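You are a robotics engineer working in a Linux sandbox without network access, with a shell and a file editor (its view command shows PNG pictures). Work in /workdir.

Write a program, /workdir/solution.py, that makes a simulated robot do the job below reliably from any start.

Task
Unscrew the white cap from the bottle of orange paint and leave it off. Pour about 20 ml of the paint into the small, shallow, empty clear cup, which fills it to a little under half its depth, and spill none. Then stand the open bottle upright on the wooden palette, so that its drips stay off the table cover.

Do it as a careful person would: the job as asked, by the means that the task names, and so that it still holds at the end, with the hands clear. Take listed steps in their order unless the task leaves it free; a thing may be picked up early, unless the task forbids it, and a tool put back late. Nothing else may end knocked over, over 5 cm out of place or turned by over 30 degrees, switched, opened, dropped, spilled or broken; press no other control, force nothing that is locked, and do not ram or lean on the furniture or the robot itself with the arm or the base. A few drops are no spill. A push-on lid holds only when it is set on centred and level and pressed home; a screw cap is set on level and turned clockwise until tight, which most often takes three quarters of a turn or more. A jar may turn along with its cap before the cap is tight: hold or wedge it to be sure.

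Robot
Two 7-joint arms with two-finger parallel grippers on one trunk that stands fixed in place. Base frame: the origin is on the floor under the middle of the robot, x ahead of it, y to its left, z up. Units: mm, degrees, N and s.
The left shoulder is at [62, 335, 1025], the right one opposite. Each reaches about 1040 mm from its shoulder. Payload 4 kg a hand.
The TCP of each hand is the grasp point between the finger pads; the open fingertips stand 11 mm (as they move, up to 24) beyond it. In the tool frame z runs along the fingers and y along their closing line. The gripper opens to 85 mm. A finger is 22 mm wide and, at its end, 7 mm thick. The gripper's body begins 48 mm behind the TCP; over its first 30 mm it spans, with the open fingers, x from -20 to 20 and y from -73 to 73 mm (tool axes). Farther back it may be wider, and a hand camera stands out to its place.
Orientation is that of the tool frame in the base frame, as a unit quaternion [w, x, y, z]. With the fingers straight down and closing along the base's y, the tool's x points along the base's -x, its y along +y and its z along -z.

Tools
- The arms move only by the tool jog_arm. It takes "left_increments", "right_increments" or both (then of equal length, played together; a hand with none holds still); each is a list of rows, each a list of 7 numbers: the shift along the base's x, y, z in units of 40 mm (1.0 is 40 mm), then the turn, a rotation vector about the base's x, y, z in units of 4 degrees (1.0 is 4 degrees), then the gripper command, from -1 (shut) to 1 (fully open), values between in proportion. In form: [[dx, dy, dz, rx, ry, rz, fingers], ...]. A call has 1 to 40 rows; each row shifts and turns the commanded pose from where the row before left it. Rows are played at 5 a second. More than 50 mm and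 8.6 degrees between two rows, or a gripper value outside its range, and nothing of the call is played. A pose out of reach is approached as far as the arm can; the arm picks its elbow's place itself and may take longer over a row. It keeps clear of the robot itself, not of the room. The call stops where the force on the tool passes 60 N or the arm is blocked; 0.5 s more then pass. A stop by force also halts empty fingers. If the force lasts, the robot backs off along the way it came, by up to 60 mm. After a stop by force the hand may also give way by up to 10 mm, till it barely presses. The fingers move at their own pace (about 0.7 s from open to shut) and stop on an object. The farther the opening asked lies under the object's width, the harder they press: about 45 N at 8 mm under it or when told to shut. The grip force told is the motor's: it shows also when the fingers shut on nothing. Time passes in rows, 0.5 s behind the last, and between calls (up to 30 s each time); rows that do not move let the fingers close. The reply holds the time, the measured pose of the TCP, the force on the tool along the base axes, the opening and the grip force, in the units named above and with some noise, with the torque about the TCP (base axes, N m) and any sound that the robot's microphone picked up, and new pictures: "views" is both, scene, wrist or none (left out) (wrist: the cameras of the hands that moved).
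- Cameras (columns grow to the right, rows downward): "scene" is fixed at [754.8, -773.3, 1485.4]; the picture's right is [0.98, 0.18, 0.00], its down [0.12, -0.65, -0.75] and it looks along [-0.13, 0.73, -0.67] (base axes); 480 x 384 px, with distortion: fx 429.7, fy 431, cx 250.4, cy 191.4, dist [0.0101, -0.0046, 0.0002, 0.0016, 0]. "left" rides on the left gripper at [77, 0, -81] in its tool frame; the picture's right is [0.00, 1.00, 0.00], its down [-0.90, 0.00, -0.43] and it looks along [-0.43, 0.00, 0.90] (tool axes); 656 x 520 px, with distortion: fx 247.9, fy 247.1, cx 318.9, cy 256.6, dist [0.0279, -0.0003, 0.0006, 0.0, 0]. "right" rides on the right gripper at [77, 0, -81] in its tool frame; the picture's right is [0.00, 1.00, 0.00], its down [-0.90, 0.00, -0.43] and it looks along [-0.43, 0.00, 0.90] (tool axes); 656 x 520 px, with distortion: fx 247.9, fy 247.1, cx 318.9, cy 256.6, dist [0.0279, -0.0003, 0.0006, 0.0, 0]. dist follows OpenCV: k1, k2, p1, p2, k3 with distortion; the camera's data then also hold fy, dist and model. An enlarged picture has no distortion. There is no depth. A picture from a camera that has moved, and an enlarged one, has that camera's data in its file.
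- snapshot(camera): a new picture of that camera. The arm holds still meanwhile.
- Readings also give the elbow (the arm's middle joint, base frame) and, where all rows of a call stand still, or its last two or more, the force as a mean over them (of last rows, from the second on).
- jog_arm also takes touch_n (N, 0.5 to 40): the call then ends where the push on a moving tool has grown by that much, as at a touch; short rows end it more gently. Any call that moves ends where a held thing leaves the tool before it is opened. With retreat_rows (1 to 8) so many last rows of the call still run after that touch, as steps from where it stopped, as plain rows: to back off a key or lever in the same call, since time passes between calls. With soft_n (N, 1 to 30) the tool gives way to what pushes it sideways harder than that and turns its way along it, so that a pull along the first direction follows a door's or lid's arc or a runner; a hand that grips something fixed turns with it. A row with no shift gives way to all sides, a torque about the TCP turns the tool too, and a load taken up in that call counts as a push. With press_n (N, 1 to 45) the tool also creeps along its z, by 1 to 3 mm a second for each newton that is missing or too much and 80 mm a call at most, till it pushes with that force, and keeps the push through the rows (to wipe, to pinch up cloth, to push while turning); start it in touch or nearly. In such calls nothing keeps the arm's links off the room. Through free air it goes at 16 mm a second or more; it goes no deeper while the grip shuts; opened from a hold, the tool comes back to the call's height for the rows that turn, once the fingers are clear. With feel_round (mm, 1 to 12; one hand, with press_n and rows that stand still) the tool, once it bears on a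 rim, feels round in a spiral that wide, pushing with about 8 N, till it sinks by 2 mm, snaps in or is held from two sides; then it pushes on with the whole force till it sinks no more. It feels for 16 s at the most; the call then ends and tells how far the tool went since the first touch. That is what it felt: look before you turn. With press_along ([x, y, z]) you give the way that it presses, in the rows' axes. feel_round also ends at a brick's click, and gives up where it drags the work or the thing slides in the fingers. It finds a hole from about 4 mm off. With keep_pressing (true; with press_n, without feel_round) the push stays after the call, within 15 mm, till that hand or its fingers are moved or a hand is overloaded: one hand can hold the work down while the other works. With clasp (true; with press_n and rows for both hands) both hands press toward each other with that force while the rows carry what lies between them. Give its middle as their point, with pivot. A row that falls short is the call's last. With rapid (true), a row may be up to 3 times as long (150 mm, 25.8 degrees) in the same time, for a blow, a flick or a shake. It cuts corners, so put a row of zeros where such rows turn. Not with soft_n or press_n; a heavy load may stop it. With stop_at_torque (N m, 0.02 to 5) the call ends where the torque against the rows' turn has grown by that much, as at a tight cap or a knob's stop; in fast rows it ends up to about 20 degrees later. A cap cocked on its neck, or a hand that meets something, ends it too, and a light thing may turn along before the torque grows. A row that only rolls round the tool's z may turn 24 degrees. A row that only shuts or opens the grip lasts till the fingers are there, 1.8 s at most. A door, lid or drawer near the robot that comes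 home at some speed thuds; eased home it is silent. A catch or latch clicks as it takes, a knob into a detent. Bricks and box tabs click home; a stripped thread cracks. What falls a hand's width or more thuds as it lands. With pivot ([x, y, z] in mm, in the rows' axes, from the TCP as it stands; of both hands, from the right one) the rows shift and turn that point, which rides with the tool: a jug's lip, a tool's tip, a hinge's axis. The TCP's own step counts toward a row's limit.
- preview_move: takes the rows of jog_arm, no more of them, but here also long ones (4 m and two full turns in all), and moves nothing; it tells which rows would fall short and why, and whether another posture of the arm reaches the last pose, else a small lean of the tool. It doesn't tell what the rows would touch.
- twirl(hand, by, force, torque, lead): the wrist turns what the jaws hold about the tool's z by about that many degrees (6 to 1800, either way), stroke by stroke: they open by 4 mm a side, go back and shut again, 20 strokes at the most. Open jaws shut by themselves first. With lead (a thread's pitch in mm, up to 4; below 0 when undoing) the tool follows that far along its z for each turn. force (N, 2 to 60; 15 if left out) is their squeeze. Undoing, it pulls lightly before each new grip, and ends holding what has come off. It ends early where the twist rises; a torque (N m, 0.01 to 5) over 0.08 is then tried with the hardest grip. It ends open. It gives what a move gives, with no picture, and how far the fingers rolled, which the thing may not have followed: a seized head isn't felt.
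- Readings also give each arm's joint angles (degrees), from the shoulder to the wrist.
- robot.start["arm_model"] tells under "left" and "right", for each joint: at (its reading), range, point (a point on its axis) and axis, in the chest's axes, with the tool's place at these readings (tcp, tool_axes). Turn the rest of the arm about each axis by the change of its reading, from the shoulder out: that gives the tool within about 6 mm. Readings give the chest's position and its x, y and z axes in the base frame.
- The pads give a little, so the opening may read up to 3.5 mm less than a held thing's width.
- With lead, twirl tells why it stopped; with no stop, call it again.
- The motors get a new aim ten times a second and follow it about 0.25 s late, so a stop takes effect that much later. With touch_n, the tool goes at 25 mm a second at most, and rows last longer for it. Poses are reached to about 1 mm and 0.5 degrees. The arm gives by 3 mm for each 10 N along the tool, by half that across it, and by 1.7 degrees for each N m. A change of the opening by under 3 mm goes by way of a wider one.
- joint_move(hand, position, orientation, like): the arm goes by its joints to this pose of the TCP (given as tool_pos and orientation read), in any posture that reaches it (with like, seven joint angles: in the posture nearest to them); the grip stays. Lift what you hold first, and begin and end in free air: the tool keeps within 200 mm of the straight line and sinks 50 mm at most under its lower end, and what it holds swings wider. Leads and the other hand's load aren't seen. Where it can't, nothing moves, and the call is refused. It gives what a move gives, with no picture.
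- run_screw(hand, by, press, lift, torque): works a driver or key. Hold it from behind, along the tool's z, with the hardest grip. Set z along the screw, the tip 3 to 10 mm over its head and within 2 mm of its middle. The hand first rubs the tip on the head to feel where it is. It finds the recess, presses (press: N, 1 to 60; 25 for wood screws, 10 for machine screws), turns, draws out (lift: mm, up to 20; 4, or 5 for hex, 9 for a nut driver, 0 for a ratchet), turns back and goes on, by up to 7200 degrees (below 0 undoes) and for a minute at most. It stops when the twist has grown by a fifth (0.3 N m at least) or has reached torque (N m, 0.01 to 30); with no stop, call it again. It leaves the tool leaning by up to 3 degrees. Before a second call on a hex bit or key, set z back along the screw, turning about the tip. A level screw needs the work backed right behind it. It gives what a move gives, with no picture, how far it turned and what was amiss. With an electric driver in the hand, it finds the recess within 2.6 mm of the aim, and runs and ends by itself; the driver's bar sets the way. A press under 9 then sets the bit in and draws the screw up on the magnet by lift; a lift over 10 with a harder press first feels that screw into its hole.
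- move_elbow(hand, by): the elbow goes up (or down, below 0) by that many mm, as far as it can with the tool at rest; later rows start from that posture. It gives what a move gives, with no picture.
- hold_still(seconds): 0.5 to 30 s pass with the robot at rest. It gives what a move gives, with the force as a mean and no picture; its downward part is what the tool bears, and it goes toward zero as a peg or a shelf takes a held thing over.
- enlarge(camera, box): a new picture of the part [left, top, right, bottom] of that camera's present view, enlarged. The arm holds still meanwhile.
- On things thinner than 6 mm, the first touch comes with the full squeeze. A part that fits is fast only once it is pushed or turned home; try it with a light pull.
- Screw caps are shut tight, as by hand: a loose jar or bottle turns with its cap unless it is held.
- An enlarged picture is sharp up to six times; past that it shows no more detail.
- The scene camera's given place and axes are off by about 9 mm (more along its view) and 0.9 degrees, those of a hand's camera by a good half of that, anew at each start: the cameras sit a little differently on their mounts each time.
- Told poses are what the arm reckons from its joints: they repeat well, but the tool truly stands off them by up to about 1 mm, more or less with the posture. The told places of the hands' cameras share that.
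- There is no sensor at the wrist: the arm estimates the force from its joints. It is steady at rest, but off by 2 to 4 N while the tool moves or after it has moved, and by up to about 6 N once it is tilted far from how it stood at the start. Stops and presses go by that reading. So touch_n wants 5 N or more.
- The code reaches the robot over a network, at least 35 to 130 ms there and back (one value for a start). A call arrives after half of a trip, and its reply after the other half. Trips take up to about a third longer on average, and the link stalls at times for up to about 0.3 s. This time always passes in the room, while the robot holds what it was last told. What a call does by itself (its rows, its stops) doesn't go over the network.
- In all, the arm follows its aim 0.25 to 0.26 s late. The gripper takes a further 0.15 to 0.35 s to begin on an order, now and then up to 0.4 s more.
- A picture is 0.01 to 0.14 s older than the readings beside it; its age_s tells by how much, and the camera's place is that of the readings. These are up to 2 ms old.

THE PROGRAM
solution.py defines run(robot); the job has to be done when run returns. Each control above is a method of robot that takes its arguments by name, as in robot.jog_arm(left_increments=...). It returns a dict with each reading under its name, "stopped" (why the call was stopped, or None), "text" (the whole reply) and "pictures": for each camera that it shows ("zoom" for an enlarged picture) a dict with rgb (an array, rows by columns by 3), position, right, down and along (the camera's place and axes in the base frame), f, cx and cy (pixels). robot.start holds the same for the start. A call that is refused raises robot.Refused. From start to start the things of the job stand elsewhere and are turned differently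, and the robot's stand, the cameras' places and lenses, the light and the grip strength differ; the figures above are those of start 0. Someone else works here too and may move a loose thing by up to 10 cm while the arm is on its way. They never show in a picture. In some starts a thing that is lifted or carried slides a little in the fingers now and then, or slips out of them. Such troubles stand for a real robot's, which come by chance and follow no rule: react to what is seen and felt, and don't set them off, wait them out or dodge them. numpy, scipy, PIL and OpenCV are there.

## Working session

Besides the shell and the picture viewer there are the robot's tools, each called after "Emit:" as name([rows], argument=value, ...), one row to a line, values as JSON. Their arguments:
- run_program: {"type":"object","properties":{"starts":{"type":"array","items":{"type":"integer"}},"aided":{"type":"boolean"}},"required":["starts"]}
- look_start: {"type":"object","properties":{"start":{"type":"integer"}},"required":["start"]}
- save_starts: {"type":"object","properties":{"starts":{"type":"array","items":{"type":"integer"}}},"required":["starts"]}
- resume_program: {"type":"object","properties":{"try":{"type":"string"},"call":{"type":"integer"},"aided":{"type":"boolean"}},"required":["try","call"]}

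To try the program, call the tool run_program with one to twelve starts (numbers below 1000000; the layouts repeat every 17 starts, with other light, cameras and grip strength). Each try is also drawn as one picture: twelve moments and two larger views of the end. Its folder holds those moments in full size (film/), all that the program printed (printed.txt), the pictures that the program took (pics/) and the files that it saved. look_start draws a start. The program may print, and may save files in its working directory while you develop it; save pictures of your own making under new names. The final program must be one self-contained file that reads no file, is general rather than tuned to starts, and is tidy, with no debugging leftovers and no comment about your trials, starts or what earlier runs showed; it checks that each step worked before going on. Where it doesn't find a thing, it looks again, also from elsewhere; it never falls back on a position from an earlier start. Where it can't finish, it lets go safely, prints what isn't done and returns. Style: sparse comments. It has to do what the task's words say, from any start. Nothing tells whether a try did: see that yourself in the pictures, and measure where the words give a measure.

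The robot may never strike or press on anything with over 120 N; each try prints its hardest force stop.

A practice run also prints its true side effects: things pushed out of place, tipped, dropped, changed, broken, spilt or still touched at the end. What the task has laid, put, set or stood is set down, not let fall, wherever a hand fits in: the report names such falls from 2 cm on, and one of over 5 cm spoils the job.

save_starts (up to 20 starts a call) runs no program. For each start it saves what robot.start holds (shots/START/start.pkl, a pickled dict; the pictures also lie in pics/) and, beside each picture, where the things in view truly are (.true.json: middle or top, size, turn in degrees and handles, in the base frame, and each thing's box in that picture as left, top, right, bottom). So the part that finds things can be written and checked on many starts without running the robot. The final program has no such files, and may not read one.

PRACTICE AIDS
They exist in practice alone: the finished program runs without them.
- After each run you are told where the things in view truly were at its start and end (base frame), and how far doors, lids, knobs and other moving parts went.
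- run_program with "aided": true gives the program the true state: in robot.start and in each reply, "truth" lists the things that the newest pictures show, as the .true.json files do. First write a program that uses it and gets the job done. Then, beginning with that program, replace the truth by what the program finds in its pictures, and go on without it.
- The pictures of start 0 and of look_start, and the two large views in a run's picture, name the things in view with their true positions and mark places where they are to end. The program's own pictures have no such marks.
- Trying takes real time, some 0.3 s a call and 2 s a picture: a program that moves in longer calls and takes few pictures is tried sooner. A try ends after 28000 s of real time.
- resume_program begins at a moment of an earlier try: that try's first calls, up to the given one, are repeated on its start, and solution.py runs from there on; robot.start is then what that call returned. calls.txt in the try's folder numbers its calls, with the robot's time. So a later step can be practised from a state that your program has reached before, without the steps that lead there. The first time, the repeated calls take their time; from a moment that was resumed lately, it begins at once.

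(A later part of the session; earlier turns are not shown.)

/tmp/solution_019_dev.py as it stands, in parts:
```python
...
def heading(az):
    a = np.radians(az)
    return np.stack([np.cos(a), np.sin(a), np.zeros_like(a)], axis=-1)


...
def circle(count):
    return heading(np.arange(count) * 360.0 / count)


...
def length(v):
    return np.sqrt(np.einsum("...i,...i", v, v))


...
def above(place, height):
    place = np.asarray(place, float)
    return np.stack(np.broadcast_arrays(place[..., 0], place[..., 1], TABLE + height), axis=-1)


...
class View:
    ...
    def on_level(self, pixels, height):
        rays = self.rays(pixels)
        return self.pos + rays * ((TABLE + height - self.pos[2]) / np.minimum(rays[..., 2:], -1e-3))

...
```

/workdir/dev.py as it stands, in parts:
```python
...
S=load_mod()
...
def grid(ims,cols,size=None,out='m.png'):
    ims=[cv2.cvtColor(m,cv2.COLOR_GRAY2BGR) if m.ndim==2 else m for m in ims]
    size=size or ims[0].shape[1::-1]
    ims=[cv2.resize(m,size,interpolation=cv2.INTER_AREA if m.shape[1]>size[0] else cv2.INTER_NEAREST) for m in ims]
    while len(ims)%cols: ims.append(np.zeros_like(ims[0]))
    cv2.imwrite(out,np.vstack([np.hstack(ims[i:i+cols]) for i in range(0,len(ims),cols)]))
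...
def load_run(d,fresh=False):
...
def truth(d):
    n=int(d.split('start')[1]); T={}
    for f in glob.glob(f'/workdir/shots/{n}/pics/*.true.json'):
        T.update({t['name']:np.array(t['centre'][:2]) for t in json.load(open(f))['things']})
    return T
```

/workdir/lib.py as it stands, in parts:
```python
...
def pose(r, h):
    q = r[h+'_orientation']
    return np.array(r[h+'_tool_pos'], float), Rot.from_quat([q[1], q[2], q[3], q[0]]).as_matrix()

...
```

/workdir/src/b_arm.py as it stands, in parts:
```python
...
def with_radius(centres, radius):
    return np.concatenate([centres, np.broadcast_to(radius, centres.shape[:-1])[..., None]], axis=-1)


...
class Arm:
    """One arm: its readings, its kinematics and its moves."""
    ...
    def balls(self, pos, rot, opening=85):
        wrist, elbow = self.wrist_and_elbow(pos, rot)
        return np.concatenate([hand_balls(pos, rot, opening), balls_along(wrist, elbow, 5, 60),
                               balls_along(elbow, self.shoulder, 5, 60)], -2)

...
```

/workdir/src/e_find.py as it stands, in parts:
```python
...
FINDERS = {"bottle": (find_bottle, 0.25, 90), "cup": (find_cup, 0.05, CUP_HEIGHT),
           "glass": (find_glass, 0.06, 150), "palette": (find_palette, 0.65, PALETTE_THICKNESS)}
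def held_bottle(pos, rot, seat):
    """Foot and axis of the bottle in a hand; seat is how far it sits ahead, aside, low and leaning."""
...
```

Emit:
run_program(starts=[2001,2002,2003,2004,2005,2006,2007,2008,2009,2010,2011,2012])

```text
start 2001: the program ran to its end; ended at 258 s after 248 calls; force stops 0; side effects: none; picture: runs/020_start2001/film.png
truly, at the start (base frame, mm): paint bottle middle [682.0, -449.0, 829.0], turned -6.0 degrees; portion cup middle [533.0, -378.0, 775.0], turned 48.0 degrees; paint palette middle [440.0, -700.0, 762.0], turned 90.0 degrees; round brush middle [635.0, -74.0, 828.0], turned -90.0 degrees; small rinse cup middle [635.0, -106.0, 790.0], turned 90.0 degrees; white wine glass middle [644.0, -243.0, 835.0], turned 90.0 degrees; bottle cap middle [682.0, -449.0, 892.0], turned -6.0 degrees; cup lid middle [840.0, -107.0, 791.0], turned -126.0 degrees; cup lid middle [726.0, -289.0, 789.0], turned 13.0 degrees; cup of lime paint middle [840.0, -107.0, 775.0], turned -126.0 degrees; cup lid middle [614.0, -757.0, 791.0], turned -25.0 degrees; cup of black paint middle [726.0, -289.0, 774.0], turned 13.0 degrees; cup of mauve paint middle [614.0, -757.0, 775.0], turned -25.0 degrees
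truly, at the end (base frame, mm): paint bottle middle [438.0, -703.0, 833.0], turned -22.0 degrees; portion cup middle [533.0, -378.0, 775.0], turned 47.0 degrees; paint palette middle [440.0, -700.0, 762.0], turned 90.0 degrees; white wine glass middle [644.0, -243.0, 835.0], turned 90.0 degrees; cup lid middle [614.0, -757.0, 791.0], turned -25.0 degrees; cup of mauve paint middle [614.0, -757.0, 775.0], turned -25.0 degrees; round brush middle [635.0, -74.0, 828.0], turned -90.0 degrees; small rinse cup middle [635.0, -106.0, 790.0], turned 90.0 degrees; bottle cap middle [518.0, -90.0, 769.0], turned -94.0 degrees; cup lid middle [726.0, -289.0, 789.0], turned 13.0 degrees; cup lid middle [716.0, -356.0, 784.0], turned -23.0 degrees; cup of black paint middle [726.0, -289.0, 774.0], turned 13.0 degrees; small cup of black paint middle [716.0, -356.0, 771.0], turned -23.0 degrees; table easel middle [863.0, -488.0, 960.0], turned -89.0 degrees; sunset painting middle [865.0, -510.0, 1030.0], turned -89.0 degrees; cup lid middle [760.0, -500.0, 761.0], turned 91.0 degrees
truly, parts that move: easel arm turns from 26 (shut) to 100 (open) degrees: 63 at the start, 63 to 63 on the way, 63 at the end
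Done: the cap is off, the cup holds about 19.0 ml and the bottle stands on the palette.

start 2002: the program ran to its end; ended at 243 s after 208 calls; force stops 0; side effects: none; picture: runs/020_start2002/film.png
truly, at the start (base frame, mm): paint bottle middle [757.0, 2.0, 829.0], turned -6.0 degrees; portion cup middle [602.0, 43.0, 775.0], turned 158.0 degrees; paint palette middle [818.0, -332.0, 762.0], turned 142.0 degrees; round brush middle [537.0, 291.0, 828.0], turned -45.0 degrees; white wine glass middle [662.0, 178.0, 835.0], turned 135.0 degrees; small rinse cup middle [559.0, 268.0, 790.0], turned 135.0 degrees; bottle cap middle [757.0, 2.0, 892.0], turned -6.0 degrees
truly, at the end (base frame, mm): paint bottle middle [818.0, -334.0, 833.0], turned -55.0 degrees; portion cup middle [602.0, 43.0, 775.0], turned 158.0 degrees; paint palette middle [818.0, -332.0, 762.0], turned 142.0 degrees; white wine glass middle [662.0, 178.0, 835.0], turned 135.0 degrees; bottle cap middle [478.0, 136.0, 769.0], turned -81.0 degrees; round brush middle [537.0, 291.0, 828.0], turned -45.0 degrees; small rinse cup middle [559.0, 268.0, 790.0], turned 135.0 degrees; cup lid middle [1005.0, -207.0, 791.0], turned 20.0 degrees; cup of black paint middle [753.0, 203.0, 774.0], turned 58.0 degrees; small cup of black paint middle [793.0, 149.0, 771.0], turned 22.0 degrees; cup of mauve paint middle [1005.0, -207.0, 775.0], turned 20.0 degrees; table easel middle [991.0, 159.0, 960.0], turned -44.0 degrees; sunset painting middle [1007.0, 145.0, 1030.0], turned -44.0 degrees; cup lid middle [926.0, 78.0, 761.0], turned 136.0 degrees
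truly, parts that move: easel arm turns from 26 (shut) to 100 (open) degrees: 63 at the start, 63 to 63 on the way, 63 at the end; easel arm turns from 26 (shut) to 100 (open) degrees: 63 at the start, 63 to 63 on the way, 63 at the end; easel arm turns from 26 (shut) to 100 (open) degrees: 63 at the start, 63 to 63 on the way, 63 at the end
Done: the cap is off, the cup holds about 19.5 ml and the bottle stands on the palette.

start 2003: the program ran to its end; ended at 216 s after 195 calls; force stops 0; side effects: none; picture: runs/020_start2003/film.png
truly, at the start (base frame, mm): 
truly, at the end (base frame, mm): 
truly, parts that move: easel arm turns from 26 (shut) to 100 (open) degrees: 63 at the start, 63 to 63 on the way, 63 at the end
Done: the cap is off, the cup holds about 20.4 ml and the bottle stands on the palette.

start 2004: the program ran to its end; ended at 160 s after 73 calls; force stops 0; side effects: none; picture: runs/020_start2004/film.png
truly, at the start (base frame, mm): paint bottle middle [718.0, 112.0, 829.0], turned 56.0 degrees; portion cup middle [849.0, 56.0, 775.0], turned -139.0 degrees; paint palette middle [819.0, -276.0, 762.0], turned 133.0 degrees; round brush middle [572.0, 326.0, 828.0], turned -45.0 degrees; small rinse cup middle [595.0, 303.0, 790.0], turned 135.0 degrees; white wine glass middle [698.0, 213.0, 835.0], turned 135.0 degrees; bottle cap middle [718.0, 112.0, 892.0], turned 56.0 degrees; cup lid middle [788.0, 238.0, 789.0], turned 58.0 degrees; cup of black paint middle [788.0, 238.0, 774.0], turned 58.0 degrees; cup of lime paint middle [740.0, 448.0, 775.0], turned -81.0 degrees; cup lid middle [829.0, 184.0, 784.0], turned 22.0 degrees; small cup of black paint middle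 [829.0, 184.0, 771.0], turned 22.0 degrees
truly, at the end (base frame, mm): 
truly, parts that move: easel arm turns from 26 (shut) to 100 (open) degrees: 63 at the start, 63 to 63 on the way, 63 at the end
Trouble: there is no clear way for the bottle
Not done: pouring 20 ml, standing the bottle on the palette.

start 2005: the program ran to its end; ended at 223 s after 198 calls; force stops 0; side effects: none; picture: runs/020_start2005/film.png
truly, at the start (base frame, mm): paint bottle middle [691.0, -71.0, 829.0], turned -158.0 degrees; portion cup middle [610.0, 69.0, 775.0], turned 84.0 degrees; paint palette middle [806.0, -255.0, 762.0], turned 135.0 degrees; round brush middle [501.0, 326.0, 828.0], turned -45.0 degrees; white wine glass middle [627.0, 213.0, 835.0], turned 135.0 degrees; bottle cap middle [691.0, -71.0, 892.0], turned -158.0 degrees; small rinse cup middle [524.0, 303.0, 790.0], turned 135.0 degrees; cup lid middle [717.0, 238.0, 789.0], turned 58.0 degrees; cup of black paint middle [717.0, 238.0, 774.0], turned 58.0 degrees; cup lid middle [758.0, 184.0, 784.0], turned 22.0 degrees; small cup of black paint middle [758.0, 184.0, 771.0], turned 22.0 degrees
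truly, at the end (base frame, mm): paint bottle middle [806.0, -257.0, 833.0], turned 175.0 degrees; portion cup middle [610.0, 69.0, 775.0], turned 84.0 degrees; paint palette middle [806.0, -255.0, 762.0], turned 135.0 degrees; white wine glass middle [627.0, 213.0, 835.0], turned 135.0 degrees; bottle cap middle [457.0, 143.0, 769.0], turned 133.0 degrees; round brush middle [501.0, 326.0, 828.0], turned -45.0 degrees; cup lid middle [969.0, -171.0, 791.0], turned 20.0 degrees; cup lid middle [717.0, 238.0, 789.0], turned 58.0 degrees; small rinse cup middle [524.0, 303.0, 790.0], turned 135.0 degrees; cup lid middle [758.0, 184.0, 784.0], turned 22.0 degrees; cup of mauve paint middle [969.0, -171.0, 775.0], turned 20.0 degrees; cup of black paint middle [717.0, 238.0, 774.0], turned 58.0 degrees; small cup of black paint middle [758.0, 184.0, 771.0], turned 22.0 degrees; table easel middle [956.0, 195.0, 960.0], turned -44.0 degrees; sunset painting middle [972.0, 180.0, 1030.0], turned -44.0 degrees; cup lid middle [891.0, 113.0, 761.0], turned 136.0 degrees
truly, parts that move: easel arm turns from 26 (shut) to 100 (open) degrees: 63 at the start, 63 to 63 on the way, 63 at the end; easel arm turns from 26 (shut) to 100 (open) degrees: 63 at the start, 63 to 63 on the way, 63 at the end; easel arm turns from 26 (shut) to 100 (open) degrees: 63 at the start, 63 to 63 on the way, 63 at the end
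Done: the cap is off, the cup holds about 19.6 ml and the bottle stands on the palette.

start 2006: the program ran to its end; ended at 228 s after 223 calls; force stops 0; side effects: none; picture: runs/020_start2006/film.png
truly, at the start (base frame, mm): paint bottle middle [880.0, -79.0, 829.0], turned -34.0 degrees; portion cup middle [791.0, -3.0, 775.0], turned -156.0 degrees; paint palette middle [754.0, -315.0, 762.0], turned -47.0 degrees; white wine glass middle [592.0, 178.0, 835.0], turned 135.0 degrees; round brush middle [466.0, 291.0, 828.0], turned -45.0 degrees; small rinse cup middle [489.0, 268.0, 790.0], turned 135.0 degrees; cup lid middle [682.0, 203.0, 789.0], turned 58.0 degrees; cup of black paint middle [682.0, 203.0, 774.0], turned 58.0 degrees; cup lid middle [723.0, 149.0, 784.0], turned 22.0 degrees; small cup of black paint middle [723.0, 149.0, 771.0], turned 22.0 degrees; easel arm middle [849.0, 260.0, 1079.0], turned to 63.0 degrees (shut 26.0, open 100.0); cup lid middle [634.0, 412.0, 791.0], turned -81.0 degrees; cup of lime paint middle [634.0, 412.0, 775.0], turned -81.0 degrees
truly, at the end (base frame, mm): paint bottle middle [754.0, -311.0, 833.0], turned -64.0 degrees; portion cup middle [791.0, -3.0, 775.0], turned -156.0 degrees; paint palette middle [754.0, -315.0, 762.0], turned -47.0 degrees; white wine glass middle [592.0, 178.0, 835.0], turned 135.0 degrees; round brush middle [466.0, 291.0, 828.0], turned -45.0 degrees; cup lid middle [682.0, 203.0, 789.0], turned 58.0 degrees; bottle cap middle [415.0, 162.0, 769.0], turned 109.0 degrees; small rinse cup middle [489.0, 268.0, 790.0], turned 135.0 degrees; cup lid middle [723.0, 149.0, 784.0], turned 22.0 degrees; cup lid middle [934.0, -207.0, 791.0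], turned 20.0 degrees; cup of black paint middle [682.0, 203.0, 774.0], turned 58.0 degrees; small cup of black paint middle [723.0, 149.0, 771.0], turned 22.0 degrees; cup of mauve paint middle [934.0, -207.0, 775.0], turned 20.0 degrees; easel arm middle [849.0, 260.0, 1079.0], turned to 63.0 degrees (shut 26.0, open 100.0); table easel middle [920.0, 159.0, 960.0], turned -44.0 degrees; sunset painting middle [937.0, 145.0, 1030.0], turned -44.0 degrees
truly, parts that move: easel arm turns from 26 (shut) to 100 (open) degrees: 63 at the start, 63 to 63 on the way, 63 at the end; easel arm turns from 26 (shut) to 100 (open) degrees: 63 at the start, 63 to 63 on the way, 63 at the end; easel arm turns from 26 (shut) to 100 (open) degrees: 63 at the start, 63 to 63 on the way, 63 at the end
Done: the cap is off, the cup holds about 20.7 ml and the bottle stands on the palette.

start 2007: the program ran to its end; ended at 212 s after 222 calls; force stops 0; side effects: none; picture: runs/020_start2007/film.png
truly, at the start (base frame, mm): paint bottle middle [826.0, 27.0, 829.0], turned 163.0 degrees; portion cup middle [705.0, 95.0, 775.0], turned -175.0 degrees; paint palette middle [806.0, -255.0, 762.0], turned 135.0 degrees; round brush middle [501.0, 326.0, 828.0], turned -45.0 degrees; white wine glass middle [627.0, 213.0, 835.0], turned 135.0 degrees; small rinse cup middle [524.0, 303.0, 790.0], turned 135.0 degrees; cup lid middle [717.0, 238.0, 789.0], turned 58.0 degrees
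truly, at the end (base frame, mm): paint bottle middle [805.0, -260.0, 833.0], turned 145.0 degrees; portion cup middle [705.0, 95.0, 775.0], turned -175.0 degrees; paint palette middle [806.0, -255.0, 762.0], turned 135.0 degrees; white wine glass middle [627.0, 213.0, 835.0], turned 135.0 degrees; bottle cap middle [443.0, 182.0, 769.0], turned -70.0 degrees; cup lid middle [969.0, -171.0, 791.0], turned 20.0 degrees; cup of mauve paint middle [969.0, -171.0, 775.0], turned 20.0 degrees; round brush middle [501.0, 326.0, 828.0], turned -45.0 degrees; small rinse cup middle [524.0, 303.0, 790.0], turned 135.0 degrees; cup lid middle [717.0, 238.0, 789.0], turned 58.0 degrees; cup lid middle [758.0, 184.0, 784.0], turned 22.0 degrees; cup of black paint middle [717.0, 238.0, 774.0], turned 58.0 degrees; small cup of black paint middle [758.0, 184.0, 771.0], turned 22.0 degrees; cup lid middle [997.0, 3.0, 761.0], turned -119.0 degrees; cup lid middle [941.0, 51.0, 761.0], turned 177.0 degrees
truly, parts that move: easel arm turns from 26 (shut) to 100 (open) degrees: 63 at the start, 63 to 63 on the way, 63 at the end; easel arm turns from 26 (shut) to 100 (open) degrees: 63 at the start, 63 to 63 on the way, 63 at the end; easel arm turns from 26 (shut) to 100 (open) degrees: 63 at the start, 63 to 63 on the way, 63 at the end
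Done: the cap is off, the cup holds about 19.9 ml and the bottle stands on the palette.

start 2008: the program ran to its end; ended at 271 s after 252 calls; force stops 0; side effects: none; picture: runs/020_start2008/film.png
truly, at the start (base frame, mm): paint bottle middle [689.0, -62.0, 829.0], turned 130.0 degrees; portion cup middle [565.0, 138.0, 775.0], turned 127.0 degrees; paint palette middle [806.0, -255.0, 762.0], turned 135.0 degrees; round brush middle [501.0, 326.0, 828.0], turned -45.0 degrees; white wine glass middle [627.0, 213.0, 835.0], turned 135.0 degrees; bottle cap middle [689.0, -62.0, 892.0], turned 130.0 degrees; small rinse cup middle [524.0, 303.0, 790.0], turned 135.0 degrees; cup lid middle [717.0, 238.0, 789.0], turned 58.0 degrees; cup of black paint middle [717.0, 238.0, 774.0], turned 58.0 degrees
truly, at the end (base frame, mm): paint bottle middle [804.0, -257.0, 833.0], turned 85.0 degrees; portion cup middle [565.0, 138.0, 775.0], turned 127.0 degrees; paint palette middle [806.0, -255.0, 762.0], turned 135.0 degrees; white wine glass middle [627.0, 213.0, 835.0], turned 135.0 degrees; cup lid middle [969.0, -171.0, 791.0], turned 20.0 degrees; bottle cap middle [437.0, 200.0, 769.0], turned 53.0 degrees; cup of mauve paint middle [969.0, -171.0, 775.0], turned 20.0 degrees; round brush middle [501.0, 326.0, 828.0], turned -45.0 degrees; small rinse cup middle [524.0, 303.0, 790.0], turned 135.0 degrees; cup lid middle [717.0, 238.0, 789.0], turned 58.0 degrees; cup lid middle [758.0, 184.0, 784.0], turned 22.0 degrees; cup of black paint middle [717.0, 238.0, 774.0], turned 58.0 degrees; small cup of black paint middle [758.0, 184.0, 771.0], turned 22.0 degrees; cup lid middle [997.0, 3.0, 761.0], turned -119.0 degrees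; cup lid middle [941.0, 51.0, 761.0], turned 177.0 degrees
truly, parts that move: easel arm turns from 26 (shut) to 100 (open) degrees: 63 at the start, 63 to 63 on the way, 63 at the end
Done: the cap is off, the cup holds about 20.0 ml and the bottle stands on the palette.

start 2009: the program ran to its end; ended at 225 s after 197 calls; force stops 0; side effects: none; picture: runs/020_start2009/film.png
truly, at the start (base frame, mm): paint bottle middle [655.0, -54.0, 829.0], turned 134.0 degrees; portion cup middle [567.0, 136.0, 775.0], turned -127.0 degrees; paint palette middle [774.0, -308.0, 762.0], turned -44.0 degrees; white wine glass middle [627.0, 213.0, 835.0], turned 135.0 degrees; bottle cap middle [655.0, -54.0, 892.0], turned 134.0 degrees; round brush middle [501.0, 326.0, 828.0], turned -45.0 degrees; small rinse cup middle [524.0, 303.0, 790.0], turned 135.0 degrees; cup lid middle [717.0, 238.0, 789.0], turned 58.0 degrees; cup of black paint middle [717.0, 238.0, 774.0], turned 58.0 degrees; cup lid middle [758.0, 184.0, 784.0], turned 22.0 degrees; small cup of black paint middle [758.0, 184.0, 771.0], turned 22.0 degrees
truly, at the end (base frame, mm): paint bottle middle [772.0, -304.0, 833.0], turned 85.0 degrees; portion cup middle [567.0, 136.0, 775.0], turned -127.0 degrees; paint palette middle [774.0, -308.0, 762.0], turned -44.0 degrees; white wine glass middle [627.0, 213.0, 835.0], turned 135.0 degrees; bottle cap middle [442.0, 201.0, 769.0], turned 65.0 degrees; cup lid middle [717.0, 238.0, 789.0], turned 58.0 degrees; round brush middle [501.0, 326.0, 828.0], turned -45.0 degrees; small rinse cup middle [524.0, 303.0, 790.0], turned 135.0 degrees; cup of black paint middle [717.0, 238.0, 774.0], turned 58.0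 degrees; small cup of black paint middle [758.0, 184.0, 771.0], turned 22.0 degrees; cup lid middle [969.0, -171.0, 791.0], turned 20.0 degrees; cup of mauve paint middle [969.0, -171.0, 775.0], turned 20.0 degrees; table easel middle [956.0, 195.0, 960.0], turned -44.0 degrees; sunset painting middle [972.0, 180.0, 1030.0], turned -44.0 degrees; cup lid middle [891.0, 113.0, 761.0], turned 136.0 degrees
truly, parts that move: easel arm turns from 26 (shut) to 100 (open) degrees: 63 at the start, 63 to 63 on the way, 63 at the end; easel arm turns from 26 (shut) to 100 (open) degrees: 63 at the start, 63 to 63 on the way, 63 at the end; easel arm turns from 26 (shut) to 100 (open) degrees: 63 at the start, 63 to 63 on the way, 63 at the end
Done: the cap is off, the cup holds about 20.4 ml and the bottle stands on the palette.

start 2010: the program ran to its end; ended at 213 s after 197 calls; force stops 0; side effects: none; picture: runs/020_start2010/film.png
truly, at the start (base frame, mm): paint bottle middle [588.0, 94.0, 829.0], turned -62.0 degrees; portion cup middle [467.0, 191.0, 775.0], turned -85.0 degrees; paint palette middle [806.0, -255.0, 762.0], turned 135.0 degrees; bottle cap middle [588.0, 94.0, 892.0], turned -62.0 degrees; round brush middle [501.0, 326.0, 828.0], turned -45.0 degrees; white wine glass middle [627.0, 213.0, 835.0], turned 135.0 degrees; small rinse cup middle [524.0, 303.0, 790.0], turned 135.0 degrees; cup lid middle [717.0, 238.0, 789.0], turned 58.0 degrees; cup of black paint middle [717.0, 238.0, 774.0], turned 58.0 degrees
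truly, at the end (base frame, mm): paint bottle middle [806.0, -259.0, 833.0], turned -69.0 degrees; portion cup middle [467.0, 191.0, 775.0], turned -85.0 degrees; paint palette middle [806.0, -255.0, 762.0], turned 135.0 degrees; white wine glass middle [627.0, 213.0, 835.0], turned 135.0 degrees; cup lid middle [969.0, -171.0, 791.0], turned 20.0 degrees; round brush middle [501.0, 326.0, 828.0], turned -45.0 degrees; small rinse cup middle [524.0, 303.0, 790.0], turned 135.0 degrees; cup of mauve paint middle [969.0, -171.0, 775.0], turned 20.0 degrees; cup of black paint middle [717.0, 238.0, 774.0], turned 58.0 degrees; small cup of black paint middle [758.0, 184.0, 771.0], turned 22.0 degrees; table easel middle [956.0, 195.0, 960.0], turned -44.0 degrees; sunset painting middle [972.0, 180.0, 1030.0], turned -44.0 degrees; cup lid middle [891.0, 113.0, 761.0], turned 136.0 degrees; bottle cap middle [564.0, 435.0, 769.0], turned 109.0 degrees; easel arm middle [878.0, 431.0, 1083.0], turned to 63.0 degrees (shut 26.0, open 100.0); cup lid middle [997.0, 3.0, 761.0], turned -119.0 degrees
truly, parts that move: easel arm turns from 26 (shut) to 100 (open) degrees: 63 at the start, 63 to 63 on the way, 63 at the end
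Done: the cap is off, the cup holds about 18.3 ml and the bottle stands on the palette.

start 2011: the program ran to its end; ended at 213 s after 201 calls; force stops 0; side effects: none; picture: runs/020_start2011/film.png
truly, at the start (base frame, mm): paint bottle middle [751.0, 0.0, 829.0], turned 68.0 degrees; portion cup middle [747.0, -115.0, 775.0], turned 44.0 degrees; paint palette middle [841.0, -290.0, 762.0], turned 135.0 degrees; round brush middle [537.0, 291.0, 828.0], turned -45.0 degrees; white wine glass middle [662.0, 178.0, 835.0], turned 135.0 degrees; small rinse cup middle [559.0, 268.0, 790.0], turned 135.0 degrees; bottle cap middle [751.0, 0.0, 892.0], turned 68.0 degrees
truly, at the end (base frame, mm): paint bottle middle [841.0, -292.0, 833.0], turned 24.0 degrees; portion cup middle [747.0, -115.0, 775.0], turned 44.0 degrees; paint palette middle [841.0, -290.0, 762.0], turned 135.0 degrees; white wine glass middle [662.0, 178.0, 835.0], turned 135.0 degrees; cup lid middle [753.0, 203.0, 789.0], turned 58.0 degrees; cup lid middle [793.0, 149.0, 784.0], turned 22.0 degrees; cup of black paint middle [753.0, 203.0, 774.0], turned 58.0 degrees; small cup of black paint middle [793.0, 149.0, 771.0], turned 22.0 degrees; cup lid middle [1005.0, -207.0, 791.0], turned 20.0 degrees; cup of mauve paint middle [1005.0, -207.0, 775.0], turned 20.0 degrees; sunset painting middle [1007.0, 145.0, 1030.0], turned -44.0 degrees; round brush middle [537.0, 291.0, 828.0], turned -45.0 degrees; table easel middle [991.0, 159.0, 960.0], turned -44.0 degrees; bottle cap middle [479.0, 182.0, 769.0], turned -162.0 degrees; cup lid middle [926.0, 78.0, 761.0], turned 136.0 degrees; cup lid middle [976.0, 15.0, 761.0], turned 177.0 degrees
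truly, parts that move: easel arm turns from 26 (shut) to 100 (open) degrees: 63 at the start, 63 to 63 on the way, 63 at the end; easel arm turns from 26 (shut) to 100 (open) degrees: 63 at the start, 63 to 63 on the way, 63 at the end; easel arm turns from 26 (shut) to 100 (open) degrees: 63 at the start, 63 to 63 on the way, 63 at the end
Done: the cap is off, the cup holds about 19.8 ml and the bottle stands on the palette.

start 2012: the program ran to its end; ended at 217 s after 199 calls; force stops 0; side effects: none; picture: runs/020_start2012/film.png
truly, at the start (base frame, mm): paint bottle middle [654.0, -121.0, 829.0], turned 118.0 degrees; portion cup middle [634.0, 79.0, 775.0], turned 18.0 degrees; paint palette middle [771.0, -290.0, 762.0], turned 135.0 degrees; bottle cap middle [654.0, -121.0, 892.0], turned 118.0 degrees; white wine glass middle [592.0, 178.0, 835.0], turned 135.0 degrees; round brush middle [466.0, 291.0, 828.0], turned -45.0 degrees; small rinse cup middle [489.0, 268.0, 790.0], turned 135.0 degrees; cup lid middle [682.0, 203.0, 789.0], turned 58.0 degrees; cup of black paint middle [682.0, 203.0, 774.0], turned 58.0 degrees; cup lid middle [723.0, 149.0, 784.0], turned 22.0 degrees
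truly, at the end (base frame, mm): paint bottle middle [770.0, -292.0, 833.0], turned 69.0 degrees; portion cup middle [634.0, 79.0, 775.0], turned 18.0 degrees; paint palette middle [771.0, -290.0, 762.0], turned 135.0 degrees; bottle cap middle [433.0, 122.0, 769.0], turned 25.0 degrees; white wine glass middle [592.0, 178.0, 835.0], turned 135.0 degrees; cup lid middle [934.0, -207.0, 791.0], turned 20.0 degrees; cup of mauve paint middle [934.0, -207.0, 775.0], turned 20.0 degrees; round brush middle [466.0, 291.0, 828.0], turned -45.0 degrees; small rinse cup middle [489.0, 268.0, 790.0], turned 135.0 degrees; cup lid middle [682.0, 203.0, 789.0], turned 58.0 degrees; cup lid middle [723.0, 149.0, 784.0], turned 22.0 degrees; cup of black paint middle [682.0, 203.0, 774.0], turned 58.0 degrees; small cup of black paint middle [723.0, 149.0, 771.0], turned 22.0 degrees; cup lid middle [962.0, -33.0, 761.0], turned -119.0 degrees; cup lid middle [906.0, 15.0, 761.0], turned 177.0 degrees
truly, parts that move: easel arm turns from 26 (shut) to 100 (open) degrees: 63 at the start, 63 to 63 on the way, 63 at the end; easel arm turns from 26 (shut) to 100 (open) degrees: 63 at the start, 63 to 63 on the way, 63 at the end; easel arm turns from 26 (shut) to 100 (open) degrees: 63 at the start, 63 to 63 on the way, 63 at the end
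Done: the cap is off, the cup holds about 20.4 ml and the bottle stands on the palette.
```

View /workdir/runs/020_start2004/film.png

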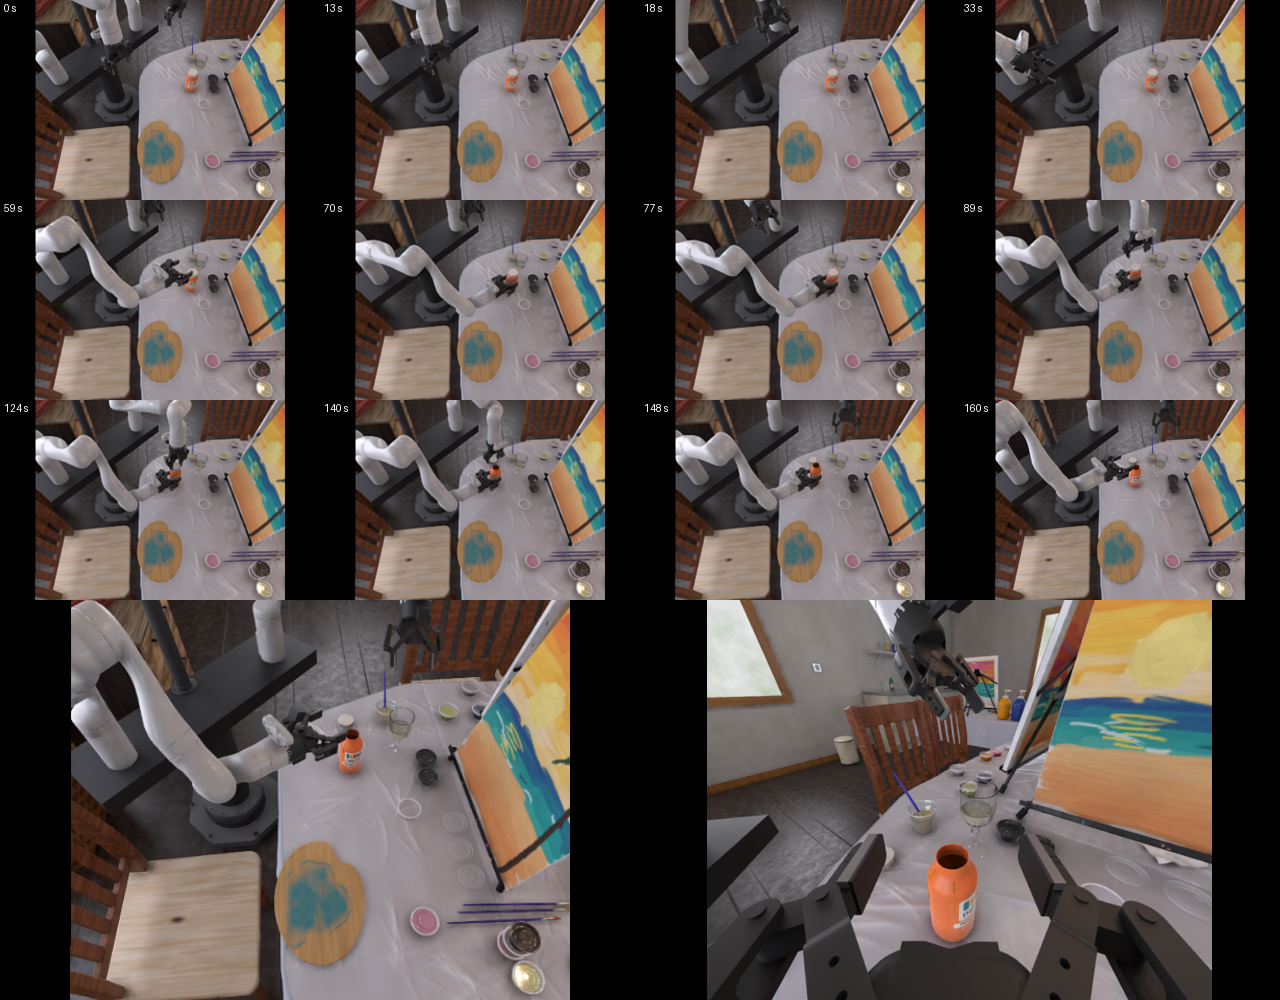

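```bash
cd /workdir; cat runs/020_start2004/calls.txt | cut -c1-140; ls runs/020_start2004 runs/020_start2004/pics; cat dev.py
```

```text
1 3.6 s jog_arm
2 5.7 s jog_arm
3 5.8 s snapshot
4 10.0 s jog_arm
5 10.2 s snapshot
6 12.5 s jog_arm
7 12.7 s snapshot
8 16.4 s jog_arm
9 18.3 s jog_arm
10 18.4 s snapshot
11 20.8 s jog_arm
12 20.9 s snapshot
13 25.0 s jog_arm
14 25.1 s snapshot
15 32.8 s joint_move
16 53.0 s joint_move
17 56.8 s jog_arm
18 59.2 s jog_arm
19 59.4 s snapshot
20 59.5 s snapshot
21 62.4 s jog_arm
22 62.5 s snapshot
23 62.7 s snapshot
24 64.4 s jog_arm
25 64.5 s snapshot
26 64.7 s snapshot
27 66.5 s jog_arm
28 66.7 s snapshot
29 69.0 s jog_arm
30 69.2 s snapshot
31 69.6 s snapshot
32 73.5 s jog_arm
33 76.5 s move_elbow
34 76.7 s snapshot
35 77.9 s jog_arm
36 78.1 s snapshot
37 78.4 s snapshot
38 79.9 s jog_arm
39 80.1 s snapshot
40 80.4 s snapshot
41 81.9 s jog_arm
42 82.0 s snapshot
43 82.3 s snapshot
44 83.6 s jog_arm
45 85.1 s jog_arm
46 89.1 s jog_arm
47 91.3 s jog_arm
48 92.7 s jog_arm
49 94.1 s jog_arm
50 95.6 s jog_arm
51 124.4 s twirl
52 126.1 s jog_arm
53 126.2 s snapshot
54 128.1 s jog_arm
55 132.0 s jog_arm
56 134.4 s jog_arm
57 136.7 s jog_arm
58 138.4 s jog_arm
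59 140.0 s jog_arm
60 142.5 s jog_arm
61 143.9 s jog_arm
62 147.2 s jog_arm
63 147.4 s snapshot
64 148.5 s jog_arm
65 148.6 s snapshot
66 149.0 s snapshot
67 150.3 s jog_arm
68 151.3 s jog_arm
69 152.7 s jog_arm
70 154.1 s jog_arm
71 156.4 s jog_arm
72 158.0 s jog_arm
73 160.1 s jog_arm
runs/020_start2004:
calls.txt
film
film.png
pics
printed.txt
solution.py

runs/020_start2004/pics:
000_left.json
000_left.png
000_right.json
000_right.png
000_scene.json
000_scene.png
004_left.json
004_left.png
006_left.json
006_left.png
009_left.json
009_left.png
013_right.json
013_right.png
015_right.json
015_right.png
018_right.json
018_right.png
026_left.json
026_left.png
027_right.json
027_right.png
029_left.json
029_left.png
030_right.json
030_right.png
033_left.json
033_left.png
034_right.json
034_right.png
036_right.json
036_right.png
038_right.json
038_right.png
039_right.json
039_right.png
044_left.json
044_left.png
046_right.json
046_right.png
047_left.json
047_left.png
049_right.json
049_right.png
050_left.json
050_left.png
053_right.json
053_right.png
054_left.json
054_left.png
067_right.json
067_right.png
079_left.json
079_left.png
082_right.json
082_right.png
083_left.json
083_left.png
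import pickle,glob,sys,time,types,os,warnings
import numpy as np, cv2
warnings.filterwarnings('ignore')
np.set_printoptions(precision=1,suppress=True,linewidth=200)
def load_mod(parts=None):
    src=''.join(open(f).read() for f in sorted(glob.glob('/workdir/src/[a-y]_*.py')))
    open('/tmp/sol.py','w').write(src)
    m=types.ModuleType('sol'); sys.modules['sol']=m; exec(compile(src,'/tmp/sol.py','exec'),m.__dict__); return m
S=load_mod()
RUNS=sorted(glob.glob('/workdir/runs/01[01]_*/survey.pkl'),key=lambda f:int(f.split('start')[1].split('/')[0])%17)
def calibrated(f):
    d=pickle.load(open(f,'rb'))
    cams={n:S.Camera(n) for n in ('left','right','scene')}
    off=pickle.load(open(f.replace('survey.pkl','off.pkl'),'rb'))
    for n in cams: cams[n].offset=off[n]
    views=[S.View(p,cams[n]) for n,p in d['pics']][:-1]
    for c in cams.values(): c.balance(views)
    T={t['name']:t for t in d['truth']+d['start'].get('truth',[])}
    n=int(f.split('start')[1].split('/')[0])
    return n,views,cams,T,d
def grid(ims,cols,size=None,out='m.png'):
    ims=[cv2.cvtColor(m,cv2.COLOR_GRAY2BGR) if m.ndim==2 else m for m in ims]
    size=size or ims[0].shape[1::-1]
    ims=[cv2.resize(m,size,interpolation=cv2.INTER_AREA if m.shape[1]>size[0] else cv2.INTER_NEAREST) for m in ims]
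    while len(ims)%cols: ims.append(np.zeros_like(ims[0]))
    cv2.imwrite(out,np.vstack([np.hstack(ims[i:i+cols]) for i in range(0,len(ims),cols)]))
import json
def picture(f):
    p=json.load(open(f[:-4]+'.json')); p['rgb']=cv2.imread(f)[...,::-1].copy(); return p
def load_run(d,fresh=False):
    from scipy.spatial.transform import Rotation
    files=sorted(glob.glob(d+'/pics/*.png'))
    cams={n:S.Camera(n) for n in ('scene','left','right')}
    name=lambda f:f.split('_')[-1][:-4]
    views={os.path.basename(f)[:-4]:S.View(picture(f),cams.get(name(f),cams['left'])) for f in files}
    sv=list(views.values())[:9]
    for c in cams.values(): c.balance(sv)
    if os.path.exists(d+'/off2.pkl') and not fresh:
        for n,o in pickle.load(open(d+'/off2.pkl','rb')).items(): cams[n].offset=o
    else:
        sp=f"/workdir/shots/{int(d.split('start')[1])}/start.pkl"
        if os.path.exists(sp):
            st=pickle.load(open(sp,'rb'))
            for side in ('left','right'):
                rot=Rotation.from_quat(np.roll(st[side+'_orientation'],-1)).as_matrix(); pos=np.array(st[side+'_tool_pos'])
                cams[side].locate([v for v in sv if v.camera.name==side][::-1],pos,rot)
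        S.calibrate(sv,list(cams.values())); pickle.dump({n:c.offset for n,c in cams.items()},open(d+'/off2.pkl','wb'))
    for v in views.values(): v.settle()
    return views,cams
S.log=lambda *a:os.environ.get("V") and print(*a)
def truth(d):
    n=int(d.split('start')[1]); T={}
    for f in glob.glob(f'/workdir/shots/{n}/pics/*.true.json'):
        T.update({t['name']:np.array(t['centre'][:2]) for t in json.load(open(f))['things']})
    return T
```

Emit:
save_starts(starts=[2001,2002,2003,2004,2005,2006,2007,2008,2009,2010,2011,2012])

```text
shots/2001: start.pkl, pics/000_scene.true.json, pics/000_right.true.json, pics/000_left.true.json
shots/2002: start.pkl, pics/000_scene.true.json, pics/000_right.true.json, pics/000_left.true.json
shots/2003: start.pkl, 
shots/2004: start.pkl, pics/000_scene.true.json, pics/000_right.true.json, pics/000_left.true.json
shots/2005: start.pkl, pics/000_scene.true.json, pics/000_right.true.json, pics/000_left.true.json
shots/2006: start.pkl, pics/000_scene.true.json, pics/000_right.true.json, pics/000_left.true.json
shots/2007: start.pkl, pics/000_scene.true.json, pics/000_right.true.json, pics/000_left.true.json
shots/2008: start.pkl, pics/000_scene.true.json, pics/000_right.true.json, pics/000_left.true.json
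shots/2009: start.pkl, pics/000_scene.true.json, pics/000_right.true.json, pics/000_left.true.json
shots/2010: start.pkl, pics/000_scene.true.json, pics/000_right.true.json, pics/000_left.true.json
shots/2011: start.pkl, pics/000_scene.true.json, pics/000_right.true.json, pics/000_left.true.json
shots/2012: start.pkl, pics/000_scene.true.json, pics/000_right.true.json, pics/000_left.true.json
```

```bash
cd /workdir && cat > t30.py <<'EOF'
from dev import *
d='/workdir/runs/020_start2004'
views,cams=load_run(d,True)
T=truth(d)
print({n:c.offset for n,c in cams.items()})
sv=list(views.values())[:9]
focus=views['000_scene'].on_level(views['000_scene'].centre,40)
places={}
for name,(finder,enough,_) in S.FINDERS.items():
    p,q=finder(sv,focus,450); print(name,p,round(q,3)); places[name]=p
print(T)
for k,v in list(views.items())[9:]:
    if 'left' in k:
        for name in ('cup','glass'):
            p,q=S.FINDERS[name][0]([v],places[name],115); print(k,name,p,round(q,3),round(S.length(p-places[name]),1))
grid([views[k].rgb[...,::-1] for k in ('079_left','083_left')],2)
EOF
python3 t30.py
```

```text
{'scene': array([-3.6, -0.7, -4.1, -0. ,  0.3,  0.6]), 'left': array([-0.9,  1.8, -9.3, -0.2,  0. , -0.1]), 'right': array([ 1.6,  0. , -3.9,  0. , -0.5, -0. ])}
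bottle [718.  110.3] 0.506
cup [849.   54.6] 0.095
glass [697.8 211.6] 0.088
palette [ 817.1 -280.8] 0.988
{'paint bottle': array([718., 112.]), 'portion cup': array([849.,  56.]), 'paint palette': array([ 819., -276.]), 'round brush': array([572., 326.]), 'small rinse cup': array([595., 303.]), 'white wine glass': array([698., 213.]), 'bottle cap': array([718., 112.]), 'cup lid': array([829., 184.]), 'cup of black paint': array([788., 238.]), 'cup of lime paint': array([740., 448.]), 'small cup of black paint': array([829., 184.])}
026_left cup [849.3  52.6] 0.082 2.0
026_left glass [697.8 212.1] 0.086 0.6
029_left cup [849.3  52.8] 0.092 1.8
029_left glass [697.8 212.1] 0.087 0.6
033_left cup [786.9  11.8] 0.021 75.4
033_left glass [697.7 212.1] 0.084 0.6
044_left cup [842.7  21. ] 0.035 34.1
044_left glass [697.7 211.6] 0.073 0.1
047_left cup [868.1  20.4] 0.028 39.1
047_left glass [697.7 211.5] 0.071 0.1
050_left cup [764.3  34.5] 0.005 87.1
050_left glass [697.8 211.6] 0.071 0.0
054_left cup [849.9  53.7] 0.089 1.2
054_left glass [697.7 211.5] 0.072 0.2
079_left cup [849.7  52.5] 0.124 2.2
079_left glass [635.4 106. ] 0.047 122.7
083_left cup [849.6  52.3] 0.123 2.3
083_left glass [634.7 101.2] 0.062 127.1
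```

View /workdir/m.png

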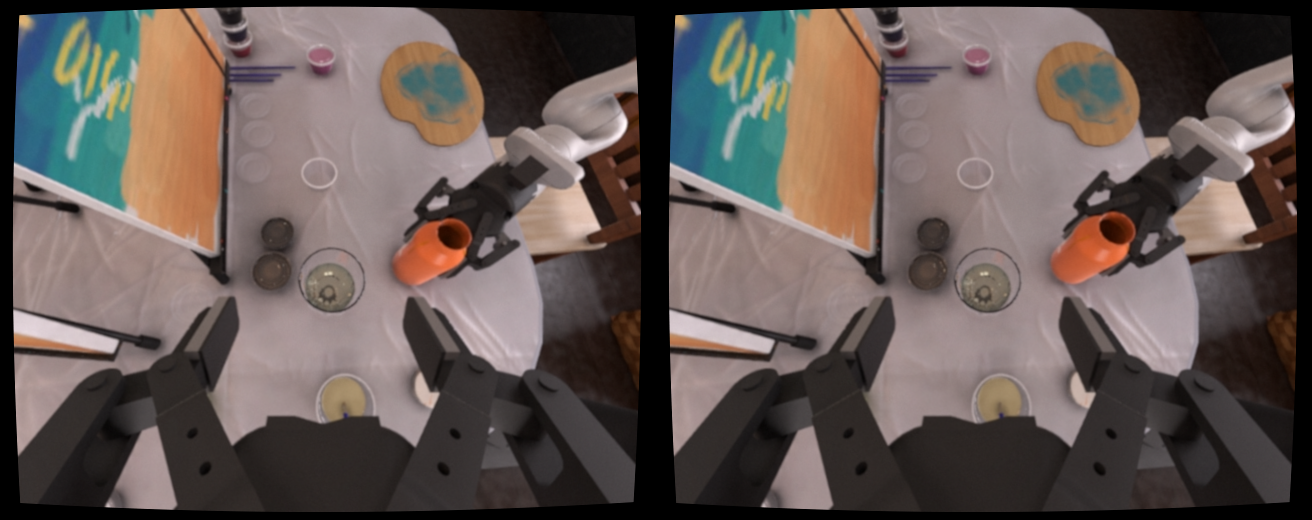

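```bash
cd /workdir && nproc && ls shots | tr '\n' ' ' && cat > t31.py <<'EOF'
from dev import *
from multiprocessing import Pool
import types
def one(d):
    n=int(d.split('start')[1])
    if not os.path.exists(f'/workdir/shots/{n}/start.pkl'): return []
    views,cams=load_run(d)
    st=pickle.load(open(f'/workdir/shots/{n}/start.pkl','rb'))
    rig=types.SimpleNamespace(robot=types.SimpleNamespace(start=st),last=st)
    right=S.Arm(rig,'right')
    sv=list(views.values())[:9]
    focus=views['000_scene'].on_level(views['000_scene'].centre,40)
    places={name:f(sv,focus,450)[0] for name,(f,_,_) in S.FINDERS.items()}
    R=np.array([[0,1,0],[-0.9,0,-0.43],[-0.43,0,0.9]]).T
    rv=views['000_right']; from scipy.spatial.transform import Rotation
    rot0=Rotation.from_quat(np.roll(st['right_orientation'],-1)).as_matrix(); R=rot0.T@rv.told_rot
    out=[]; pose=None; rng=np.random.default_rng(n)
    items=list(views.items())[9:]
    for i,(k,v) in enumerate(items):
        if 'right' in k:
            rot=v.told_rot@R.T; pose=(v.told_pos-rot@S.CAMERA_MOUNT,rot)
        if 'left' in k and pose is not None and abs(pose[1][2,1])<0.2:
            b=S.held_bottle(*pose,np.zeros(4))[0]
            screens=np.vstack([right.balls(*pose,62),S.with_radius(S.above(b,np.array([25,55,85,120])),36)])
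            for name in ('cup','glass'):
                f,enough,h=S.FINDERS[name]
                shows=lambda p:v.shows(S.above(p,h)+22*S.circle(8),screens).all()
                for kind in ('here','moved'):
                    old=places[name]+(0 if kind=='here' else rng.uniform(40,100)*S.heading(rng.uniform(0,360))[:2])
                    if not shows(old): continue
                    pn,qn=f([v],old,4); pw,qw=f([v],old,115)
                    out.append((d[-13:],k,name,kind,qn,S.length(pn-places[name]),qw,S.length(pw-places[name]),shows(pw),shows(places[name]),S.length(pn-old),S.length(pw-old)))
    return out
if __name__=='__main__':
    ds=sorted(glob.glob('/workdir/runs/016_*')+glob.glob('/workdir/runs/020_*')+glob.glob('/workdir/runs/019_*')+glob.glob('/workdir/runs/015_*'))
    with Pool(os.cpu_count()) as p: r=sum(p.map(one,ds,1),[])
    pickle.dump(r,open('/tmp/t31.pkl','wb')); print(len(r))
EOF
export OMP_NUM_THREADS=1 OPENBLAS_NUM_THREADS=1; time python3 t31.py
```

```text
2
0 1 10 100 101 102 103 104 105 106 107 108 109 11 110 111 12 13 14 15 16 2 2001 2002 2003 2004 2005 2006 2007 2008 2009 2010 2011 2012 27 3 36 4 5 6 7 8 9 4078
real	4m44.145s
user	8m56.749s
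sys	0m16.626s
```

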